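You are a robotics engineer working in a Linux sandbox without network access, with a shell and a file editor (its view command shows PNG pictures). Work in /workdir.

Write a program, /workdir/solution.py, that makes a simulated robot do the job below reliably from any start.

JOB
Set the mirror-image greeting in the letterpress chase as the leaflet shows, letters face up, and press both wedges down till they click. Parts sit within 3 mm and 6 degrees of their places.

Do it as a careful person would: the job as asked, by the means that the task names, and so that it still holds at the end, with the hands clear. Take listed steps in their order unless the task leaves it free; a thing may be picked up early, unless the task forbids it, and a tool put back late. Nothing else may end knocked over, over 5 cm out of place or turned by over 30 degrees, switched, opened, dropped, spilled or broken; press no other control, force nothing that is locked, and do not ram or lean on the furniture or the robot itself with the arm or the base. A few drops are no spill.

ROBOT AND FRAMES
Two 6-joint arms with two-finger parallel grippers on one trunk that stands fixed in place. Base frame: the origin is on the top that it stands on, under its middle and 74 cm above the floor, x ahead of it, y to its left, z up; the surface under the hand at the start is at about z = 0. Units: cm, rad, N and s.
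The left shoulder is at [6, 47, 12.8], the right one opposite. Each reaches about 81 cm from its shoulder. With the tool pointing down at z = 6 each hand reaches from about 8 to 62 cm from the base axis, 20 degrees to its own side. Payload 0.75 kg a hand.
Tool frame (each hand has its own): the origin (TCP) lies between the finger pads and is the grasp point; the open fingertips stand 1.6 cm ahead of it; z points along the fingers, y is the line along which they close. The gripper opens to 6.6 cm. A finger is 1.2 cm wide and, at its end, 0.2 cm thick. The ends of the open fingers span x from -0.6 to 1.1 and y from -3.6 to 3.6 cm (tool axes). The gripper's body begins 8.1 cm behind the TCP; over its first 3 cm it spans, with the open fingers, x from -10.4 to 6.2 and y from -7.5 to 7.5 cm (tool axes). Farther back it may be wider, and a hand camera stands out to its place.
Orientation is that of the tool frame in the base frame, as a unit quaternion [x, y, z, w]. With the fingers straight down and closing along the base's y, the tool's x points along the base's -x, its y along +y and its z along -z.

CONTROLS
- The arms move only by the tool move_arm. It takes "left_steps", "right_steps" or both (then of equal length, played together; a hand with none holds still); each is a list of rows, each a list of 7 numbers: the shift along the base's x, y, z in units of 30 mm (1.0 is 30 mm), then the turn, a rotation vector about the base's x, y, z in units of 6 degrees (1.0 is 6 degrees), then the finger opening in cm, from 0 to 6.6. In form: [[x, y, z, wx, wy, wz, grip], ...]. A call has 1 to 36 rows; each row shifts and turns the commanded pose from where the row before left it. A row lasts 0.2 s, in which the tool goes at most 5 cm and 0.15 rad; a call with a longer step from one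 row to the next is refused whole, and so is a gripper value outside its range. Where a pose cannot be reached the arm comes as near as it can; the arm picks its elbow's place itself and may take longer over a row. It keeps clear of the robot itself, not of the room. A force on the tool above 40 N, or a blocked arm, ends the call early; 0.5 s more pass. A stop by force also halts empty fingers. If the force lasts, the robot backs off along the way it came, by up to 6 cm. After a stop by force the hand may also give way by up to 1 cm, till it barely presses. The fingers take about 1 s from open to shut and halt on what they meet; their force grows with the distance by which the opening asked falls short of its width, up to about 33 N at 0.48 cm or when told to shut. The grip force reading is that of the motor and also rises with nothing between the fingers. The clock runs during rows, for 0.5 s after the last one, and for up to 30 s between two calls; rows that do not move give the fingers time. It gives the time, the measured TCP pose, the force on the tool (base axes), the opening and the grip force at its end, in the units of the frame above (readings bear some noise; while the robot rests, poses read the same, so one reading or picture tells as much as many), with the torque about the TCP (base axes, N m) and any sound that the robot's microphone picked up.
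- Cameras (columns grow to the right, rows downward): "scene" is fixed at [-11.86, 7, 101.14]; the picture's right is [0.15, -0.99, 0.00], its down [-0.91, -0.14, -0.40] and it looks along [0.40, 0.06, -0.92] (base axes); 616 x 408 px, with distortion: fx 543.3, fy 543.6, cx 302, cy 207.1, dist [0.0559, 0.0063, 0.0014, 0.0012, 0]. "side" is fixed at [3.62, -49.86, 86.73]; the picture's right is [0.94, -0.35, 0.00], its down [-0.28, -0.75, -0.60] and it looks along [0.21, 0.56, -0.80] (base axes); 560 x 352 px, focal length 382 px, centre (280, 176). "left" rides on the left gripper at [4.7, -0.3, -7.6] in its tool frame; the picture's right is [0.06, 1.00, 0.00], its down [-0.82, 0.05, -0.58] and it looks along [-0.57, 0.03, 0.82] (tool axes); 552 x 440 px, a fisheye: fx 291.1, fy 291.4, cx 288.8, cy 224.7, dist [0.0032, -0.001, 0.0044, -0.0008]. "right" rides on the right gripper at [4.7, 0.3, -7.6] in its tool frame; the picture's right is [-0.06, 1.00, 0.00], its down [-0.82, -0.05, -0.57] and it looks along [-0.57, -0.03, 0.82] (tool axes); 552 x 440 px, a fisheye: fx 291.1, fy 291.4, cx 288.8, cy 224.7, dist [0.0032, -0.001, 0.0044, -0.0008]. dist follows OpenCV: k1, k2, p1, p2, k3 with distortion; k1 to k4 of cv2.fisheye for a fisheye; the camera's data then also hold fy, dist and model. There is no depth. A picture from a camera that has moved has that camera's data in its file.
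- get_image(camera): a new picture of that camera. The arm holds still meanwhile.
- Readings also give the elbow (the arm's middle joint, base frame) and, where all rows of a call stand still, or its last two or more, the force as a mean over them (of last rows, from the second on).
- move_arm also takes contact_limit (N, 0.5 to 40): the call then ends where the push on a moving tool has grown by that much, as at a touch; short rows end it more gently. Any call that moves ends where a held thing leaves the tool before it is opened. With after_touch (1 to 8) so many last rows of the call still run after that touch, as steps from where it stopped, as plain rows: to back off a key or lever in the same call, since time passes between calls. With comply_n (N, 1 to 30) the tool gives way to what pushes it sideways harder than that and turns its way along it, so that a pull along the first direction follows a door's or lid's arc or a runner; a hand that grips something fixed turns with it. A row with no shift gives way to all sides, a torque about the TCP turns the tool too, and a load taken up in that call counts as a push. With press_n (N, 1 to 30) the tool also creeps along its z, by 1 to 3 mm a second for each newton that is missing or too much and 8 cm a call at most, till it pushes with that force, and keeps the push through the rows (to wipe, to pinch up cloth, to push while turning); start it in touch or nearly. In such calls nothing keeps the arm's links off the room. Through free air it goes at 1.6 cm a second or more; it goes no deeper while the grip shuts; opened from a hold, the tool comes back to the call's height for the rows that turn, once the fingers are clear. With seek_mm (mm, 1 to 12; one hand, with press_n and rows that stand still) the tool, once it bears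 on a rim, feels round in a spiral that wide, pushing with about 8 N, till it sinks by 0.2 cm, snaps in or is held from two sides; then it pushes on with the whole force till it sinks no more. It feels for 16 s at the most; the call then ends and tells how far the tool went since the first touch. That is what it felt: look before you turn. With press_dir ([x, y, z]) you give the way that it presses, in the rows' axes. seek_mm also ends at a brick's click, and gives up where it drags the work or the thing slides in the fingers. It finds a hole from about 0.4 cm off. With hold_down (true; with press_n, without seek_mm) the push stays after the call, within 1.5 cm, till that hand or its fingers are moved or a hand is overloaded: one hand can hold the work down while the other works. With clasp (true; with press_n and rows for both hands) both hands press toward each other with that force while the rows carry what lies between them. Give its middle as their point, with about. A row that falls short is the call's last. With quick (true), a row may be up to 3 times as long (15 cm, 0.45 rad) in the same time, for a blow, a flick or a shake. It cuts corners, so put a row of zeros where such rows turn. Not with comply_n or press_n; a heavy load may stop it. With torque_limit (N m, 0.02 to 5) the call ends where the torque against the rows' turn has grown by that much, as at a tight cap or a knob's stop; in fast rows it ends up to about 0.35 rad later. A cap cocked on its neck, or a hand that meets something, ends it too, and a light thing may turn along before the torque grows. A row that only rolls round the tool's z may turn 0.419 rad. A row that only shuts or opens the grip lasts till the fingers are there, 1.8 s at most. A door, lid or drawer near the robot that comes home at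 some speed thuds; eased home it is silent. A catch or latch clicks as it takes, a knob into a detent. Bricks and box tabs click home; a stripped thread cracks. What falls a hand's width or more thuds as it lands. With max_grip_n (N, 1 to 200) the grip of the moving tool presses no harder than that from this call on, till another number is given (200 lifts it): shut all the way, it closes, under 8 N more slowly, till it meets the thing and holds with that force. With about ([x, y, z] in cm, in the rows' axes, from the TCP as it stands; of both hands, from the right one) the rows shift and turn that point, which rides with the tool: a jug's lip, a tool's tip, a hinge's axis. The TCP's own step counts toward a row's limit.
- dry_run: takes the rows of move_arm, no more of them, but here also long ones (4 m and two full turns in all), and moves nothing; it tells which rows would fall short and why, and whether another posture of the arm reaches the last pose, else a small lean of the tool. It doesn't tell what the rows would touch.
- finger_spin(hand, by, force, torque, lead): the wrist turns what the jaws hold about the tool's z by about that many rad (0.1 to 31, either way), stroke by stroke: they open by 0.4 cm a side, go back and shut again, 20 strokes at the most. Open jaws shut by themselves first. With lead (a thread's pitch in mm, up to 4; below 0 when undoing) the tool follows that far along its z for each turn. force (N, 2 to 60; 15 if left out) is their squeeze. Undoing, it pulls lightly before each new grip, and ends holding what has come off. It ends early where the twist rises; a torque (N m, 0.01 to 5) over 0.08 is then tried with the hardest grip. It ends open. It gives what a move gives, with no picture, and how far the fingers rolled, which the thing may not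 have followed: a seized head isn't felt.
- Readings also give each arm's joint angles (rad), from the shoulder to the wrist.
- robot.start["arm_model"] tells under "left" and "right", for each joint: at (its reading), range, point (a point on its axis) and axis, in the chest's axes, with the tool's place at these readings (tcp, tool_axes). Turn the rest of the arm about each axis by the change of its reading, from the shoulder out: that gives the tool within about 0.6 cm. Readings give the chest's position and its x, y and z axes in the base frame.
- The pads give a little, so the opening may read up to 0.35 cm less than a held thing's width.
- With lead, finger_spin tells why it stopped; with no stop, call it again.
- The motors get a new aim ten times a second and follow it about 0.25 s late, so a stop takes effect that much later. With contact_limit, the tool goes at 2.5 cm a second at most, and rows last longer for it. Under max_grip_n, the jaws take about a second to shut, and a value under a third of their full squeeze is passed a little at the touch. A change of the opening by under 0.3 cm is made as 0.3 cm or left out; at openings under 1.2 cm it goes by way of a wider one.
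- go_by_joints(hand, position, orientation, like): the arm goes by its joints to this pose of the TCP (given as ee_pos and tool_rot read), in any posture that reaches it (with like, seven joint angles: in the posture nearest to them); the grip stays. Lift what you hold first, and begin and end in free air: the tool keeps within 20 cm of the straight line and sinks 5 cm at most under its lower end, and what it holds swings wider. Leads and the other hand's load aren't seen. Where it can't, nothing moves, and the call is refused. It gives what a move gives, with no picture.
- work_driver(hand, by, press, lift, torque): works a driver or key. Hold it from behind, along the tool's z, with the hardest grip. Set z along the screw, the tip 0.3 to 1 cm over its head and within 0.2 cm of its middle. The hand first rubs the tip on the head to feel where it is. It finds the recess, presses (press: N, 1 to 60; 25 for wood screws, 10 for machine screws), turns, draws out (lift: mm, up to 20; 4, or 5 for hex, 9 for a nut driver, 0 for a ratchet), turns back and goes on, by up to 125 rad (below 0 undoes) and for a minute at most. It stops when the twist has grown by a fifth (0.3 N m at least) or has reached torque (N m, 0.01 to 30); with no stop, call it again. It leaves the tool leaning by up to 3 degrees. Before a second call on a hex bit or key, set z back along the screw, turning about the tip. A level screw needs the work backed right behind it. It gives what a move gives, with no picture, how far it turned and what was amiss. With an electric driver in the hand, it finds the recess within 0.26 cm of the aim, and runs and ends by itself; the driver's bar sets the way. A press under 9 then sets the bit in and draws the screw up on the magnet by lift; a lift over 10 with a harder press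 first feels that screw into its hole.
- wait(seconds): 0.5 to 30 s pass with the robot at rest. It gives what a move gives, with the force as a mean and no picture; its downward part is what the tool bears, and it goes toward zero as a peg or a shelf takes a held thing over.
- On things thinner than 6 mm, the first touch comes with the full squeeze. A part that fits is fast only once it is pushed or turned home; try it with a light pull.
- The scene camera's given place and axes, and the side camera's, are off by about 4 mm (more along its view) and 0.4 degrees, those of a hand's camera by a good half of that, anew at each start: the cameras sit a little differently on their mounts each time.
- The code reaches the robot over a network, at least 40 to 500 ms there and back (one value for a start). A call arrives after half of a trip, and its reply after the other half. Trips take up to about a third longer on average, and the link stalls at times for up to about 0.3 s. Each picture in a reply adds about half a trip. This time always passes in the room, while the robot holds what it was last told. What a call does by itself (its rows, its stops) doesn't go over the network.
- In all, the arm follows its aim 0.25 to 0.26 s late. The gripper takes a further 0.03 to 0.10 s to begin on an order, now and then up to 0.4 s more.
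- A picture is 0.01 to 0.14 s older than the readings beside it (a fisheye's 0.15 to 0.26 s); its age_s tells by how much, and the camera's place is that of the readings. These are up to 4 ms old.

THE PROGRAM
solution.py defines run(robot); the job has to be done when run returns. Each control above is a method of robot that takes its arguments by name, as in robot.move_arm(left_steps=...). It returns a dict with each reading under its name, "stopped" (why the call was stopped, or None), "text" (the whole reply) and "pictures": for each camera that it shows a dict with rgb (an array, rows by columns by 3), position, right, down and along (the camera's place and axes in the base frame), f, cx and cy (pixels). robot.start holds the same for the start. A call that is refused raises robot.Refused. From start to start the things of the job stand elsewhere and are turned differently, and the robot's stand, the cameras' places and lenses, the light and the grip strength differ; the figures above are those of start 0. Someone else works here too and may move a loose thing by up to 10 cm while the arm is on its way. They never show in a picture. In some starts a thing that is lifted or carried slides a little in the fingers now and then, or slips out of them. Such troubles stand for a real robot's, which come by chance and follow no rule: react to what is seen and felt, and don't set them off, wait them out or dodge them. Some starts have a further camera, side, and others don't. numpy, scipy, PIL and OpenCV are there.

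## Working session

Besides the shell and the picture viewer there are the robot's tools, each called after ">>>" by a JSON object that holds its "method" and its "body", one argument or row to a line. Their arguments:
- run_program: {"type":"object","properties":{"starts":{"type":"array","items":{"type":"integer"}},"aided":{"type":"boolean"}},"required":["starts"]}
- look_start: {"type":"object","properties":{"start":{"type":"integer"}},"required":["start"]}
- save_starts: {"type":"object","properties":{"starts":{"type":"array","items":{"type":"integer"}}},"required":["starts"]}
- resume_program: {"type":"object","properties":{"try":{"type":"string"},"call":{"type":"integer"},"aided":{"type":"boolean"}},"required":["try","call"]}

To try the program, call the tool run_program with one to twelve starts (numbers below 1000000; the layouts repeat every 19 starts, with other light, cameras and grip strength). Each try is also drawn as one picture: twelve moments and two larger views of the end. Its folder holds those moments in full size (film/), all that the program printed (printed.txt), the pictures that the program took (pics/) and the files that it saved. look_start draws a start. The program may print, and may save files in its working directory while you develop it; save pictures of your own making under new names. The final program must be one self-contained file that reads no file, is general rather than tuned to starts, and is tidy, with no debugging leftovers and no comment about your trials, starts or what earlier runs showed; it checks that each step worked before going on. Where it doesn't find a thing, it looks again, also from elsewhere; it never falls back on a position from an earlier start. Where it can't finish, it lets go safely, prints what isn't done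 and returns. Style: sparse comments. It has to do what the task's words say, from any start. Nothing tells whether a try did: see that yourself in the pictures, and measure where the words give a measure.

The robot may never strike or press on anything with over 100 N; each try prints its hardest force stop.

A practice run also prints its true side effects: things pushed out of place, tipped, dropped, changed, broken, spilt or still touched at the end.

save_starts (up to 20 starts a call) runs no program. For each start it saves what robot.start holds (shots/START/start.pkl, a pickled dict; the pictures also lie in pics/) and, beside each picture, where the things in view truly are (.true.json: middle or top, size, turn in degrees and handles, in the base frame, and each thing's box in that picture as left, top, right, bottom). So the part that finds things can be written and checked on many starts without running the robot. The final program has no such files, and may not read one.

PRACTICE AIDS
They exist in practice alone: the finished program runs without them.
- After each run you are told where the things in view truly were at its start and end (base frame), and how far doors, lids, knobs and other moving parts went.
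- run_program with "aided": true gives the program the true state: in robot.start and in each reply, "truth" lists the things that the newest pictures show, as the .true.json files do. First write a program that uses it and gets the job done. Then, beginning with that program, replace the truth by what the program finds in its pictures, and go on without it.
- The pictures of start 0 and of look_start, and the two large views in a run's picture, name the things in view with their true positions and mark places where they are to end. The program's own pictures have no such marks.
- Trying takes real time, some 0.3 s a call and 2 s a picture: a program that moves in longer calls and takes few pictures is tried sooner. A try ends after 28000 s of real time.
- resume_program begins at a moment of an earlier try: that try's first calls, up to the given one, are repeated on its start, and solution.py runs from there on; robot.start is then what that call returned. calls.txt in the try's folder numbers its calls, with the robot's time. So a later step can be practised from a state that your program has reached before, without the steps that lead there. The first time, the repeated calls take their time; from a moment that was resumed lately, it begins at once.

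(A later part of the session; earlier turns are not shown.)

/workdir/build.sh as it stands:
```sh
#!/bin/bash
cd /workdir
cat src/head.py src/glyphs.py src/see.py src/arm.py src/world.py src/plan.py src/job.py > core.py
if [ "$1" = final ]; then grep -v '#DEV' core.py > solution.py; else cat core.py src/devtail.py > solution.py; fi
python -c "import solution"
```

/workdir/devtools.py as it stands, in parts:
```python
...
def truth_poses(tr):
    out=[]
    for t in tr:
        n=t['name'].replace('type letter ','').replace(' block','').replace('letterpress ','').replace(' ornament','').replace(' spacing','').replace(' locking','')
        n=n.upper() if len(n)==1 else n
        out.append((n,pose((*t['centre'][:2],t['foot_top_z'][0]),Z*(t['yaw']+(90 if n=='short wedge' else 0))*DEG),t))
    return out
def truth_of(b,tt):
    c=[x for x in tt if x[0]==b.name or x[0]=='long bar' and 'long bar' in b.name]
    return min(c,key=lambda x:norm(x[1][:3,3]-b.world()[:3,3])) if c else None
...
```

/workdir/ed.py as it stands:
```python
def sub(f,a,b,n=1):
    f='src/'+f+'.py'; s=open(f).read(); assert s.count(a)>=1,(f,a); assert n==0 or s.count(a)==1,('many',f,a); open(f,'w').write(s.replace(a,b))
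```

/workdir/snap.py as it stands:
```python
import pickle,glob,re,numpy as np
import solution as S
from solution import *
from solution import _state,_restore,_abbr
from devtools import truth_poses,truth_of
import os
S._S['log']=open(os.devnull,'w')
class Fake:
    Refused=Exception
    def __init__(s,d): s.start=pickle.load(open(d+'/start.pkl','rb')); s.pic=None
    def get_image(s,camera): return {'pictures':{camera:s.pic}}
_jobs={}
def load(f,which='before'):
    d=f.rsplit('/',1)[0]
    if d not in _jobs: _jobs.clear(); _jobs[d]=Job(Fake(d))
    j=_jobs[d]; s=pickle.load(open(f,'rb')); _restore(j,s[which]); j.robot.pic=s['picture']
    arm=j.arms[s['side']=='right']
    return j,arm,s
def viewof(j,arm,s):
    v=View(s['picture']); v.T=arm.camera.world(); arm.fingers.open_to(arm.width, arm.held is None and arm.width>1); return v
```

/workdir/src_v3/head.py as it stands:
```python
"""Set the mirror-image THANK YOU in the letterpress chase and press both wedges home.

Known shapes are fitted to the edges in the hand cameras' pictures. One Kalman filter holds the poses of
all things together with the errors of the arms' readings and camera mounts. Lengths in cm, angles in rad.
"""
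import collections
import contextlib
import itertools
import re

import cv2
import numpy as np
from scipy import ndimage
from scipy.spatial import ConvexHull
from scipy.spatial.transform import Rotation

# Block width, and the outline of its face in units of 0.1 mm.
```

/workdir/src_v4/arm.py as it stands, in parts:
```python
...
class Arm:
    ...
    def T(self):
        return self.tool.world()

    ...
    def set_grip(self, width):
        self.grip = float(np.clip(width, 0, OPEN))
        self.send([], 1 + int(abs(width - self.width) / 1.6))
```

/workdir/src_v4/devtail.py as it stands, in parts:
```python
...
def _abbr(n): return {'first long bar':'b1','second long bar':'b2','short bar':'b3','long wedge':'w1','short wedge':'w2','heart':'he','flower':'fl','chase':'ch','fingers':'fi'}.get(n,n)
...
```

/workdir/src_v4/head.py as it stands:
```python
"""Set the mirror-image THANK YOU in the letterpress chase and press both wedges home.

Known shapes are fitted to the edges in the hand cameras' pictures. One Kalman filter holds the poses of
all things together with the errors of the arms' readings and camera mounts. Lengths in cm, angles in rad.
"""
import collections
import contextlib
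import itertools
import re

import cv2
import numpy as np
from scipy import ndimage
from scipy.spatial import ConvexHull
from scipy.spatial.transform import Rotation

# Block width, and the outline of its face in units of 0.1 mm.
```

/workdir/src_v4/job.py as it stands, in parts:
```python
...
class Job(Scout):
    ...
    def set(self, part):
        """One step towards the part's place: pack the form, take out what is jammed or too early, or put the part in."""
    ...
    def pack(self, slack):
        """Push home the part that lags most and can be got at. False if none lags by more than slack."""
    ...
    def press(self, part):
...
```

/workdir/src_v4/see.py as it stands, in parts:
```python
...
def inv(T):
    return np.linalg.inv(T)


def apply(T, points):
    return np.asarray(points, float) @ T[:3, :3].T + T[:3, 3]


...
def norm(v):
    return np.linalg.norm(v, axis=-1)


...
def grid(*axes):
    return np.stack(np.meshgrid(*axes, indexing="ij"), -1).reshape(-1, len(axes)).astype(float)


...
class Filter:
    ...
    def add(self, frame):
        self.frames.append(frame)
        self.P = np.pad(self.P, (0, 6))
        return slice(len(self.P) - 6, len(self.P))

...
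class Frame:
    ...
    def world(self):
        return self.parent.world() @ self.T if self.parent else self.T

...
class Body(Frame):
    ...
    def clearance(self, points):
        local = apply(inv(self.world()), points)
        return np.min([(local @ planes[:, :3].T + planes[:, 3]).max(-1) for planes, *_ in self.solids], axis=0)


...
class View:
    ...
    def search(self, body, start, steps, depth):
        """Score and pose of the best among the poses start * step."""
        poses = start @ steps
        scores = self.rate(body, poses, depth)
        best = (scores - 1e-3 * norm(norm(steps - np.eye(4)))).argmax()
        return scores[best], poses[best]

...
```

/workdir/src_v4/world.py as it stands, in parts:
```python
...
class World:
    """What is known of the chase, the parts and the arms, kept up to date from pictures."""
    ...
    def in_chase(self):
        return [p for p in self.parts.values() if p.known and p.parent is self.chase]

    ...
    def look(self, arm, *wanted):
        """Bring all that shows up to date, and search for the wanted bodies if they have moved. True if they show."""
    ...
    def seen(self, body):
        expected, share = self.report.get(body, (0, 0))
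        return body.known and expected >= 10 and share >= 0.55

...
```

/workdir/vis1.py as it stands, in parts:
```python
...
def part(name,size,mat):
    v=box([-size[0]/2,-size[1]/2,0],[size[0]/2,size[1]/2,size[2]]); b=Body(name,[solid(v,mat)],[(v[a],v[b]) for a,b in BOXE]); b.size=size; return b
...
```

View /workdir/tmp/a.png

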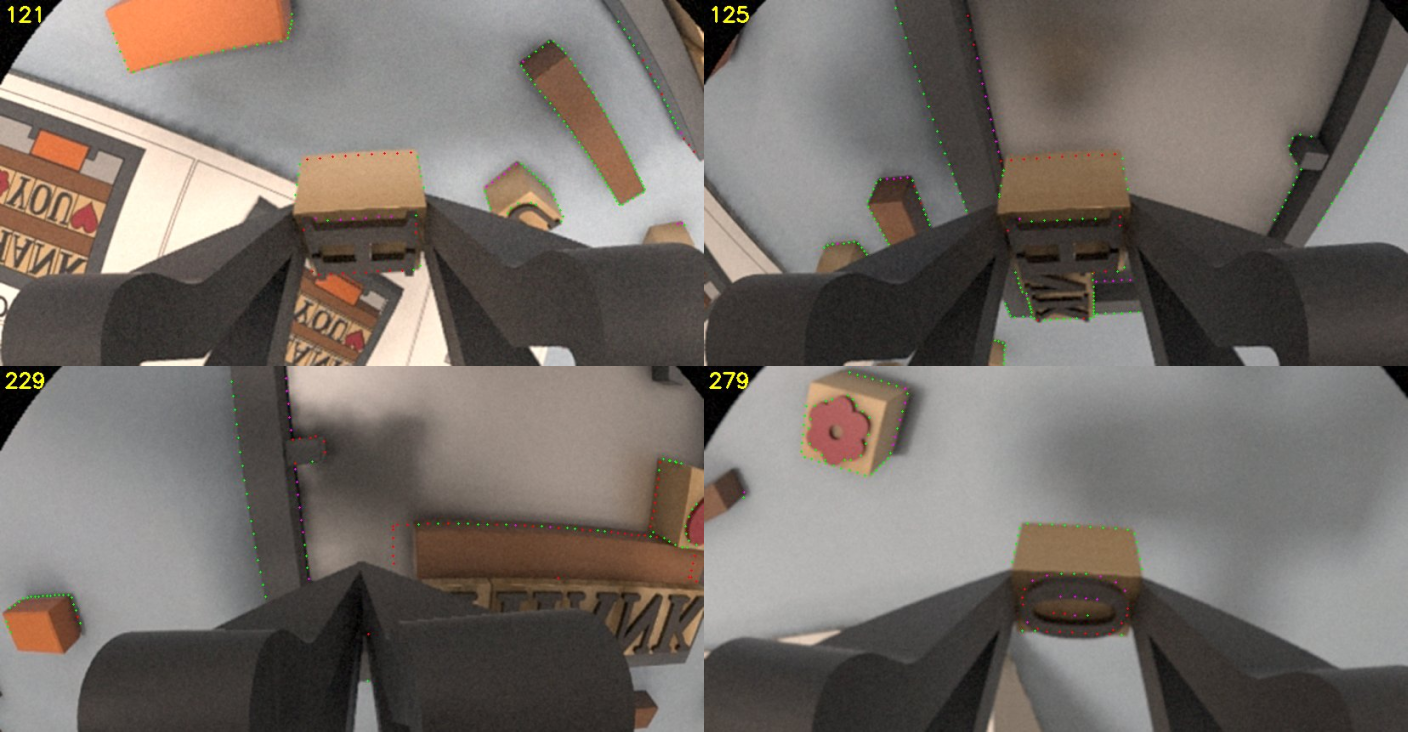

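```bash
cd /workdir && export OMP_NUM_THREADS=1 OPENBLAS_NUM_THREADS=1 && cat devtools.py | head -40; cat > d6.py <<'E'
# first looks at which an in-chase part's estimate goes wrong
from snap import *
import sys
from multiprocessing import Pool
def one(d):
    bad=set(); out=[]
    for f in sorted(glob.glob(d+'/s0*.pkl')):
        j,arm,s=load(f,'after'); tt=truth_poses(s['truth']); c=truth_of(j.chase,tt)
        if c is None: continue
        for p in j.in_chase():
            t=truth_of(p,tt)
            if t is None: continue
            e=(p.T-inv(c[1])@t[1])[:2,3]
            if norm(e)>0.35 and p.name not in bad:
                bad.add(p.name); j2,_,_=load(f,'before'); b=j2.parts[p.name].T[:2,3].copy(); j,arm,s=load(f,'after')
                out.append('%s %s err %s moved %s %s/%s'%(f[5:-4],S._abbr(p.name),e.round(2),(p.T[:2,3]-b).round(2),s['step'],s['part']))
            elif norm(e)<0.2: bad.discard(p.name)
    return out
if __name__=='__main__':
    with Pool(2) as p: print('\n'.join(sum(p.map(one,sorted(glob.glob('runs/%s_*'%sys.argv[1]))),[])))
E
python d6.py 012
```

```text
from core import *
np.set_printoptions(suppress=True,precision=2,linewidth=190)
def abbr(n): return {'first long bar':'b1','second long bar':'b2','short bar':'b3','long wedge':'w1','short wedge':'w2','heart':'he','flower':'fl','chase':'ch','fingers':'fi'}.get(n,n)
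def truth_poses(tr):
    out=[]
    for t in tr:
        n=t['name'].replace('type letter ','').replace(' block','').replace('letterpress ','').replace(' ornament','').replace(' spacing','').replace(' locking','')
        n=n.upper() if len(n)==1 else n
        out.append((n,pose((*t['centre'][:2],t['foot_top_z'][0]),Z*(t['yaw']+(90 if n=='short wedge' else 0))*DEG),t))
    return out
def truth_of(b,tt):
    c=[x for x in tt if x[0]==b.name or x[0]=='long bar' and 'long bar' in b.name]
    return min(c,key=lambda x:norm(x[1][:3,3]-b.world()[:3,3])) if c else None
def errors(w,tt,dp=0,da=0):
    o=[]
    for b in w.bodies():
        t=truth_of(b,tt)
        if t is None: continue
        T=b.world(); d=T[:3,3]-t[1][:3,3]; a=wrap(yaw_of(T)-yaw_of(t[1]),getattr(b,'period',2*np.pi))/DEG
        if norm(d[:2])>dp or abs(a)>da: o.append('%s(%.1f %.1f %.0f)'%(abbr(b.name),d[0],d[1],a))
    return ' '.join(o)
def overlay(w,a,s=1.5,view=None):
    v=view or w.view; e=v.edges(w.bodies()+[a.fingers]); off,good=v.match(e,2)
    im=cv2.resize((v.image[...,::-1]*130).clip(0,255).astype(np.uint8),None,fx=s,fy=s,interpolation=cv2.INTER_CUBIC)
    for u,o,g,b in zip(e['uv'],off,good,e['bold']|e['relief']):
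        if b: cv2.circle(im,tuple(np.round((u+.5)*s-.5).astype(int)),1,(0,255,0) if g>.3 and abs(o)<1.3 else (0,0,255) if g<=.3 else (255,0,255),-1)
    return im
012_start13/s0216 b1 err [0.77 0.2 ] moved [0.75 0.21] insert/heart
012_start20/s0143 H err [0.5  0.08] moved [0.17 0.07] insert/T
012_start21/s0356 b1 err [-0.06  0.38] moved [-0. -0.] release/flower
012_start21/s0483 b2 err [ 1.06 -0.21] moved [ 1.04 -0.25] pick/long wedge
012_start6/s0205 b1 err [ 0.12 -0.52] moved [ 0.09 -0.47] pick/heart
012_start6/s0306 Y err [ 0.35 -0.04] moved [0. 0.] insert/flower
012_start6/s0368 b3 err [-0.07 -0.39] moved [-0.12  0.  ] release/short bar
012_start6/s0392 b3 err [-0.36 -0.01] moved [-0.37  0.18] park/short bar
```

```bash
cd /workdir && export OMP_NUM_THREADS=1 OPENBLAS_NUM_THREADS=1 && cat d3.py; cat > d7.py <<'E'
from snap import *
for f,n in (('012_start13/s0216','first long bar'),('012_start20/s0143','H'),('012_start21/s0483','second long bar'),('012_start6/s0205','first long bar'),('012_start6/s0392','short bar')):
    j,arm,s=load('runs/'+f+'.pkl'); by={b.name:b for b in (j.chase,*j.parts.values())}; p=by[n]
    def refit(view,arm,body,T,sd,j=j):
        b=j.report.get(body); T0=body.T.copy(); r=World.refit(j,view,arm,body,T,sd)
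        if body is p: print('   refit',b,'->',j.report[body],r,(body.T-T0)[:2,3])
        return r
    j.refit=refit; T0=p.T.copy(); print(f,s['wanted'])
    World.look.__wrapped__(j,arm,*[by[n] for n in s['wanted']]); print('  moved',(p.T-T0)[:2,3],j.report[p], 'dist %.0f'%norm(p.world()[:3,3]-j.view.eye))
E
python d7.py
```

```text
# displaced in-chase parts: are they found again?
from snap import *
import sys,collections
from multiprocessing import Pool
def kind(b): return 'L' if b.name in GLYPHS else 'B' if b.name in BARS else 'W'
def one(f):
    rng=np.random.default_rng(int(f[-8:-4]))
    j,arm,s=load(f); ps=j.in_chase()
    if not ps or s['step'] not in('release','shove'): return []
    by={b.name:b for b in (j.chase,*j.parts.values())}; want=[by[n] for n in s['wanted']]
    World.look.__wrapped__(j,arm,*want); ref={p.name:(p.T.copy(),j.report[p]) for p in ps}
    j,arm,s=load(f); a=rng.uniform(.25,.7); d=[X,-Y][rng.integers(2)]*a
    moved=[p for p in ps if rng.random()<.4]
    for p in moved: p.T=shifted(p.T,d)
    World.look.__wrapped__(j,arm,*want)
    return [(f,p.name,kind(p),p in moved,ref[p.name][1][0],norm((p.T-ref[p.name][0])[:2,3]),j.seen(p),*j.report[p],*d[:2]) for p in ps]
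if __name__=='__main__':
    fs=[]
    for d in sorted(glob.glob('runs/%s_*'%sys.argv[1])):
        lim={'010_start2':400,'010_start3':410}.get(d[5:],9999)
        fs+=[f for f in sorted(glob.glob(d+'/s0*.pkl')) if int(f[-8:-4])<=lim]
    with Pool(2) as p: R=sum(p.map(one,fs,chunksize=20),[])
    G=collections.defaultdict(list)
    for r in R: G[r[2],r[3],r[4]>=20].append(r)
    for k,v in sorted(G.items()):
        e=np.array([r[5] for r in v]); sn=np.array([r[6] for r in v])
        print(k,len(v),'ok %.2f wrong-but-seen %.2f  e p50 %.2f p90 %.2f max %.2f'%((e<.15).mean(),((e>.2)&sn).mean(),*np.percentile(e,[50,90,100])))
    for r in [r for r in R if r[5]>.2 and r[6]][:25]: print(r[0][9:],r[1],r[3],np.array(r[4:],float))
012_start13/s0216 ['heart']
   refit (np.int64(38), np.float64(0.6052631578947368)) -> (np.int64(38), np.float64(0.6052631578947368)) False [0. 0.]
   refit (np.int64(38), np.float64(0.6052631578947368)) -> (np.int64(19), np.float64(0.9473684210526315)) True [0.75 0.21]
  moved [0.75 0.21] (np.int64(19), np.float64(0.9473684210526315)) dist 14
012_start20/s0143 ['T']
   refit (np.int64(38), np.float64(0.18421052631578946)) -> (np.int64(37), np.float64(0.8108108108108109)) True [0.17 0.07]
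  moved [0.17 0.07] (np.int64(37), np.float64(0.8108108108108109)) dist 12
012_start21/s0483 ['long wedge']
   refit (np.int64(40), np.float64(0.525)) -> (np.int64(40), np.float64(0.525)) False [0. 0.]
   refit (np.int64(40), np.float64(0.525)) -> (np.int64(42), np.float64(0.6904761904761905)) True [ 1.04 -0.25]
  moved [ 1.04 -0.25] (np.int64(42), np.float64(0.6904761904761905)) dist 23
012_start6/s0205 ['heart']
   refit (np.int64(44), np.float64(0.5681818181818182)) -> (np.int64(44), np.float64(0.5681818181818182)) False [0. 0.]
   refit (np.int64(44), np.float64(0.5681818181818182)) -> (np.int64(45), np.float64(0.6888888888888889)) True [ 0.1  -0.48]
  moved [ 0.09 -0.47] (np.int64(45), np.float64(0.6888888888888889)) dist 34
012_start6/s0392 ['short bar']
   refit (np.int64(60), np.float64(0.6666666666666666)) -> (np.int64(60), np.float64(0.6666666666666666)) False [0. 0.]
   refit (np.int64(60), np.float64(0.6666666666666666)) -> (np.int64(40), np.float64(0.9)) True [-0.39  0.02]
  moved [-0.37  0.18] (np.int64(40), np.float64(0.9)) dist 16
```

```bash
cd /workdir && export OMP_NUM_THREADS=1 OPENBLAS_NUM_THREADS=1 && mkdir -p tmp/r && (python d3.py 012 | head -12 | cut -c1-150) && python - <<'E'
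from ed import sub
sub('world','''        best = self.report.get(body, (0, 0))[1] + 0.05 if body.known else 0
''','''        count, share = self.report.get(body, (0, 0)) if body.known else (0, 0)
''')
sub('world','''        if self.seen(body) and self.report[body][1] > best:
            return True
''','''        better = self.report[body][1] > share + 0.05 and np.prod(self.report[body]) > count * share
        if self.seen(body) and better and (body.parent is not self.chase or self.fits_in(body)):
            return True
''')
sub('world','''    def recover(self, view, arm, body):''','''    def fits_in(self, part):
        """A part in the chase has to show well, and cannot overlap its neighbours."""
        points = apply(part.world(), grid((-1, 0, 1), (-1, 0, 1), [0]) * (part.size / 2 - 0.25) + 0.7 * Z)
        others = [b for b in (self.chase, *self.in_chase()) if b is not part and self.seen(b)]
        return self.report[part][1] > 0.7 and all(b.clearance(points).min() > -0.15 for b in others)

    def recover(self, view, arm, body):''')
sub('see','steep > 0.62','steep > 0.67')
E
./build.sh; python d7.py | grep moved; python d3.py 012 | head -12 | cut -c1-150
```

```text
('B', False, np.False_) 25 ok 1.00 wrong-but-seen 0.00  e p50 0.00 p90 0.01 max 0.09
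('B', False, np.True_) 218 ok 1.00 wrong-but-seen 0.00  e p50 0.00 p90 0.02 max 0.16
('B', True, np.False_) 21 ok 0.00 wrong-but-seen 0.14  e p50 0.48 p90 0.69 max 0.70
('B', True, np.True_) 123 ok 0.33 wrong-but-seen 0.44  e p50 0.38 p90 0.61 max 1.17
('L', False, np.False_) 422 ok 1.00 wrong-but-seen 0.00  e p50 0.00 p90 0.01 max 0.06
('L', False, np.True_) 821 ok 1.00 wrong-but-seen 0.00  e p50 0.00 p90 0.01 max 0.09
('L', True, np.False_) 300 ok 0.07 wrong-but-seen 0.03  e p50 0.48 p90 0.65 max 0.73
('L', True, np.True_) 591 ok 0.88 wrong-but-seen 0.02  e p50 0.01 p90 0.45 max 0.81
('W', False, np.False_) 7 ok 1.00 wrong-but-seen 0.00  e p50 0.00 p90 0.01 max 0.01
('W', False, np.True_) 21 ok 1.00 wrong-but-seen 0.00  e p50 0.00 p90 0.01 max 0.01
('W', True, np.False_) 5 ok 0.20 wrong-but-seen 0.00  e p50 0.32 p90 0.63 max 0.69
('W', True, np.True_) 11 ok 0.82 wrong-but-seen 0.18  e p50 0.01 p90 0.33 max 0.52
  moved [-0.  0.] (np.int64(38), np.float64(0.6052631578947368)) dist 14
  moved [0.16 0.07] (np.int64(37), np.float64(0.8108108108108109)) dist 12
  moved [-0. -0.] (np.int64(40), np.float64(0.525)) dist 23
  moved [-0.  0.] (np.int64(44), np.float64(0.5681818181818182)) dist 34
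  moved [0.02 0.16] (np.int64(60), np.float64(0.6666666666666666)) dist 16
('B', False, np.False_) 25 ok 1.00 wrong-but-seen 0.00  e p50 0.00 p90 0.02 max 0.08
('B', False, np.True_) 218 ok 1.00 wrong-but-seen 0.00  e p50 0.00 p90 0.02 max 0.13
('B', True, np.False_) 21 ok 0.00 wrong-but-seen 0.14  e p50 0.48 p90 0.69 max 0.70
('B', True, np.True_) 123 ok 0.27 wrong-but-seen 0.42  e p50 0.40 p90 0.61 max 0.70
('L', False, np.False_) 472 ok 1.00 wrong-but-seen 0.00  e p50 0.00 p90 0.01 max 0.08
('L', False, np.True_) 771 ok 1.00 wrong-but-seen 0.00  e p50 0.00 p90 0.01 max 0.22
('L', True, np.False_) 331 ok 0.05 wrong-but-seen 0.03  e p50 0.48 p90 0.65 max 0.73
('L', True, np.True_) 560 ok 0.86 wrong-but-seen 0.02  e p50 0.01 p90 0.50 max 0.81
('W', False, np.False_) 7 ok 1.00 wrong-but-seen 0.00  e p50 0.00 p90 0.01 max 0.01
('W', False, np.True_) 21 ok 1.00 wrong-but-seen 0.00  e p50 0.00 p90 0.01 max 0.01
('W', True, np.False_) 5 ok 0.20 wrong-but-seen 0.00  e p50 0.32 p90 0.63 max 0.69
('W', True, np.True_) 11 ok 0.82 wrong-but-seen 0.18  e p50 0.01 p90 0.33 max 0.52
```

```bash
cd /workdir && python - <<'E'
from ed import sub
sub('job','''            elif not self.pack(0.2):
                self.press(loose[0])
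''','''            elif not self.pack(0.2 if self.tries[self.parts["short bar"], "up"] else -1):
                self.press(loose[0])
''')
sub('job','''        if not -0.45 < arm.width - width < 0.2:
            arm.set_grip(width + spread)
''','''        if not -0.45 < arm.width - width < 0.2:
            self.failed.append((arm, planned @ grip))
            arm.set_grip(width + spread)
''')
E
./build.sh; cat > slides.py <<'E'
import re,glob,sys,numpy as np
for f in sorted(glob.glob('runs/%s_*/log.txt'%sys.argv[1])):
    prev=None; held=False; o=[]
    for l in open(f):
        if re.search(r'grip 0.0 ->',l): held=True; prev=None
        if 'RELEASE' in l or 'LOSE' in l or 'SET' in l: held=False
        m=re.search(r'#(\d+) look .*tip-in-part\((.*?)\) lean([\d.]+)',l)
        if held and m:
            v=np.r_[np.array(m[2].split(),float),float(m[3])]
            if prev is not None and (np.abs(v-prev)[:3].max()>.2 or abs(v-prev)[3]>3): o.append('#%s %s'%(m[1],(v-prev).round(2)))
            prev=v
        if 'left the tool' in l: o.append('SLIP '+l.split()[0])
    if o: print(f[5:-8],' '.join(o)[:400])
E
python slides.py 011; python slides.py 012
```

```text
011_start10 #98 [-0.01  0.    0.12  3.7 ] #229 [0.   0.01 0.22 0.2 ]
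011_start19 #115 [-0.39 -0.07 -0.51 -1.4 ] #190 [ 0.51  0.    0.57 -7.3 ]
011_start21 #81 [-0.04 -0.02  0.26 -0.1 ]
011_start6 #1416 [-0.08 -0.21 -0.01  0.8 ]
011_start8 SLIP #153 #456 [-0.1  0.   0.2  2.5]
012_start21 #352 [-0.22 -0.02  0.19  0.5 ]
012_start6 #356 [-0.09 -0.01  0.13  3.1 ]
```

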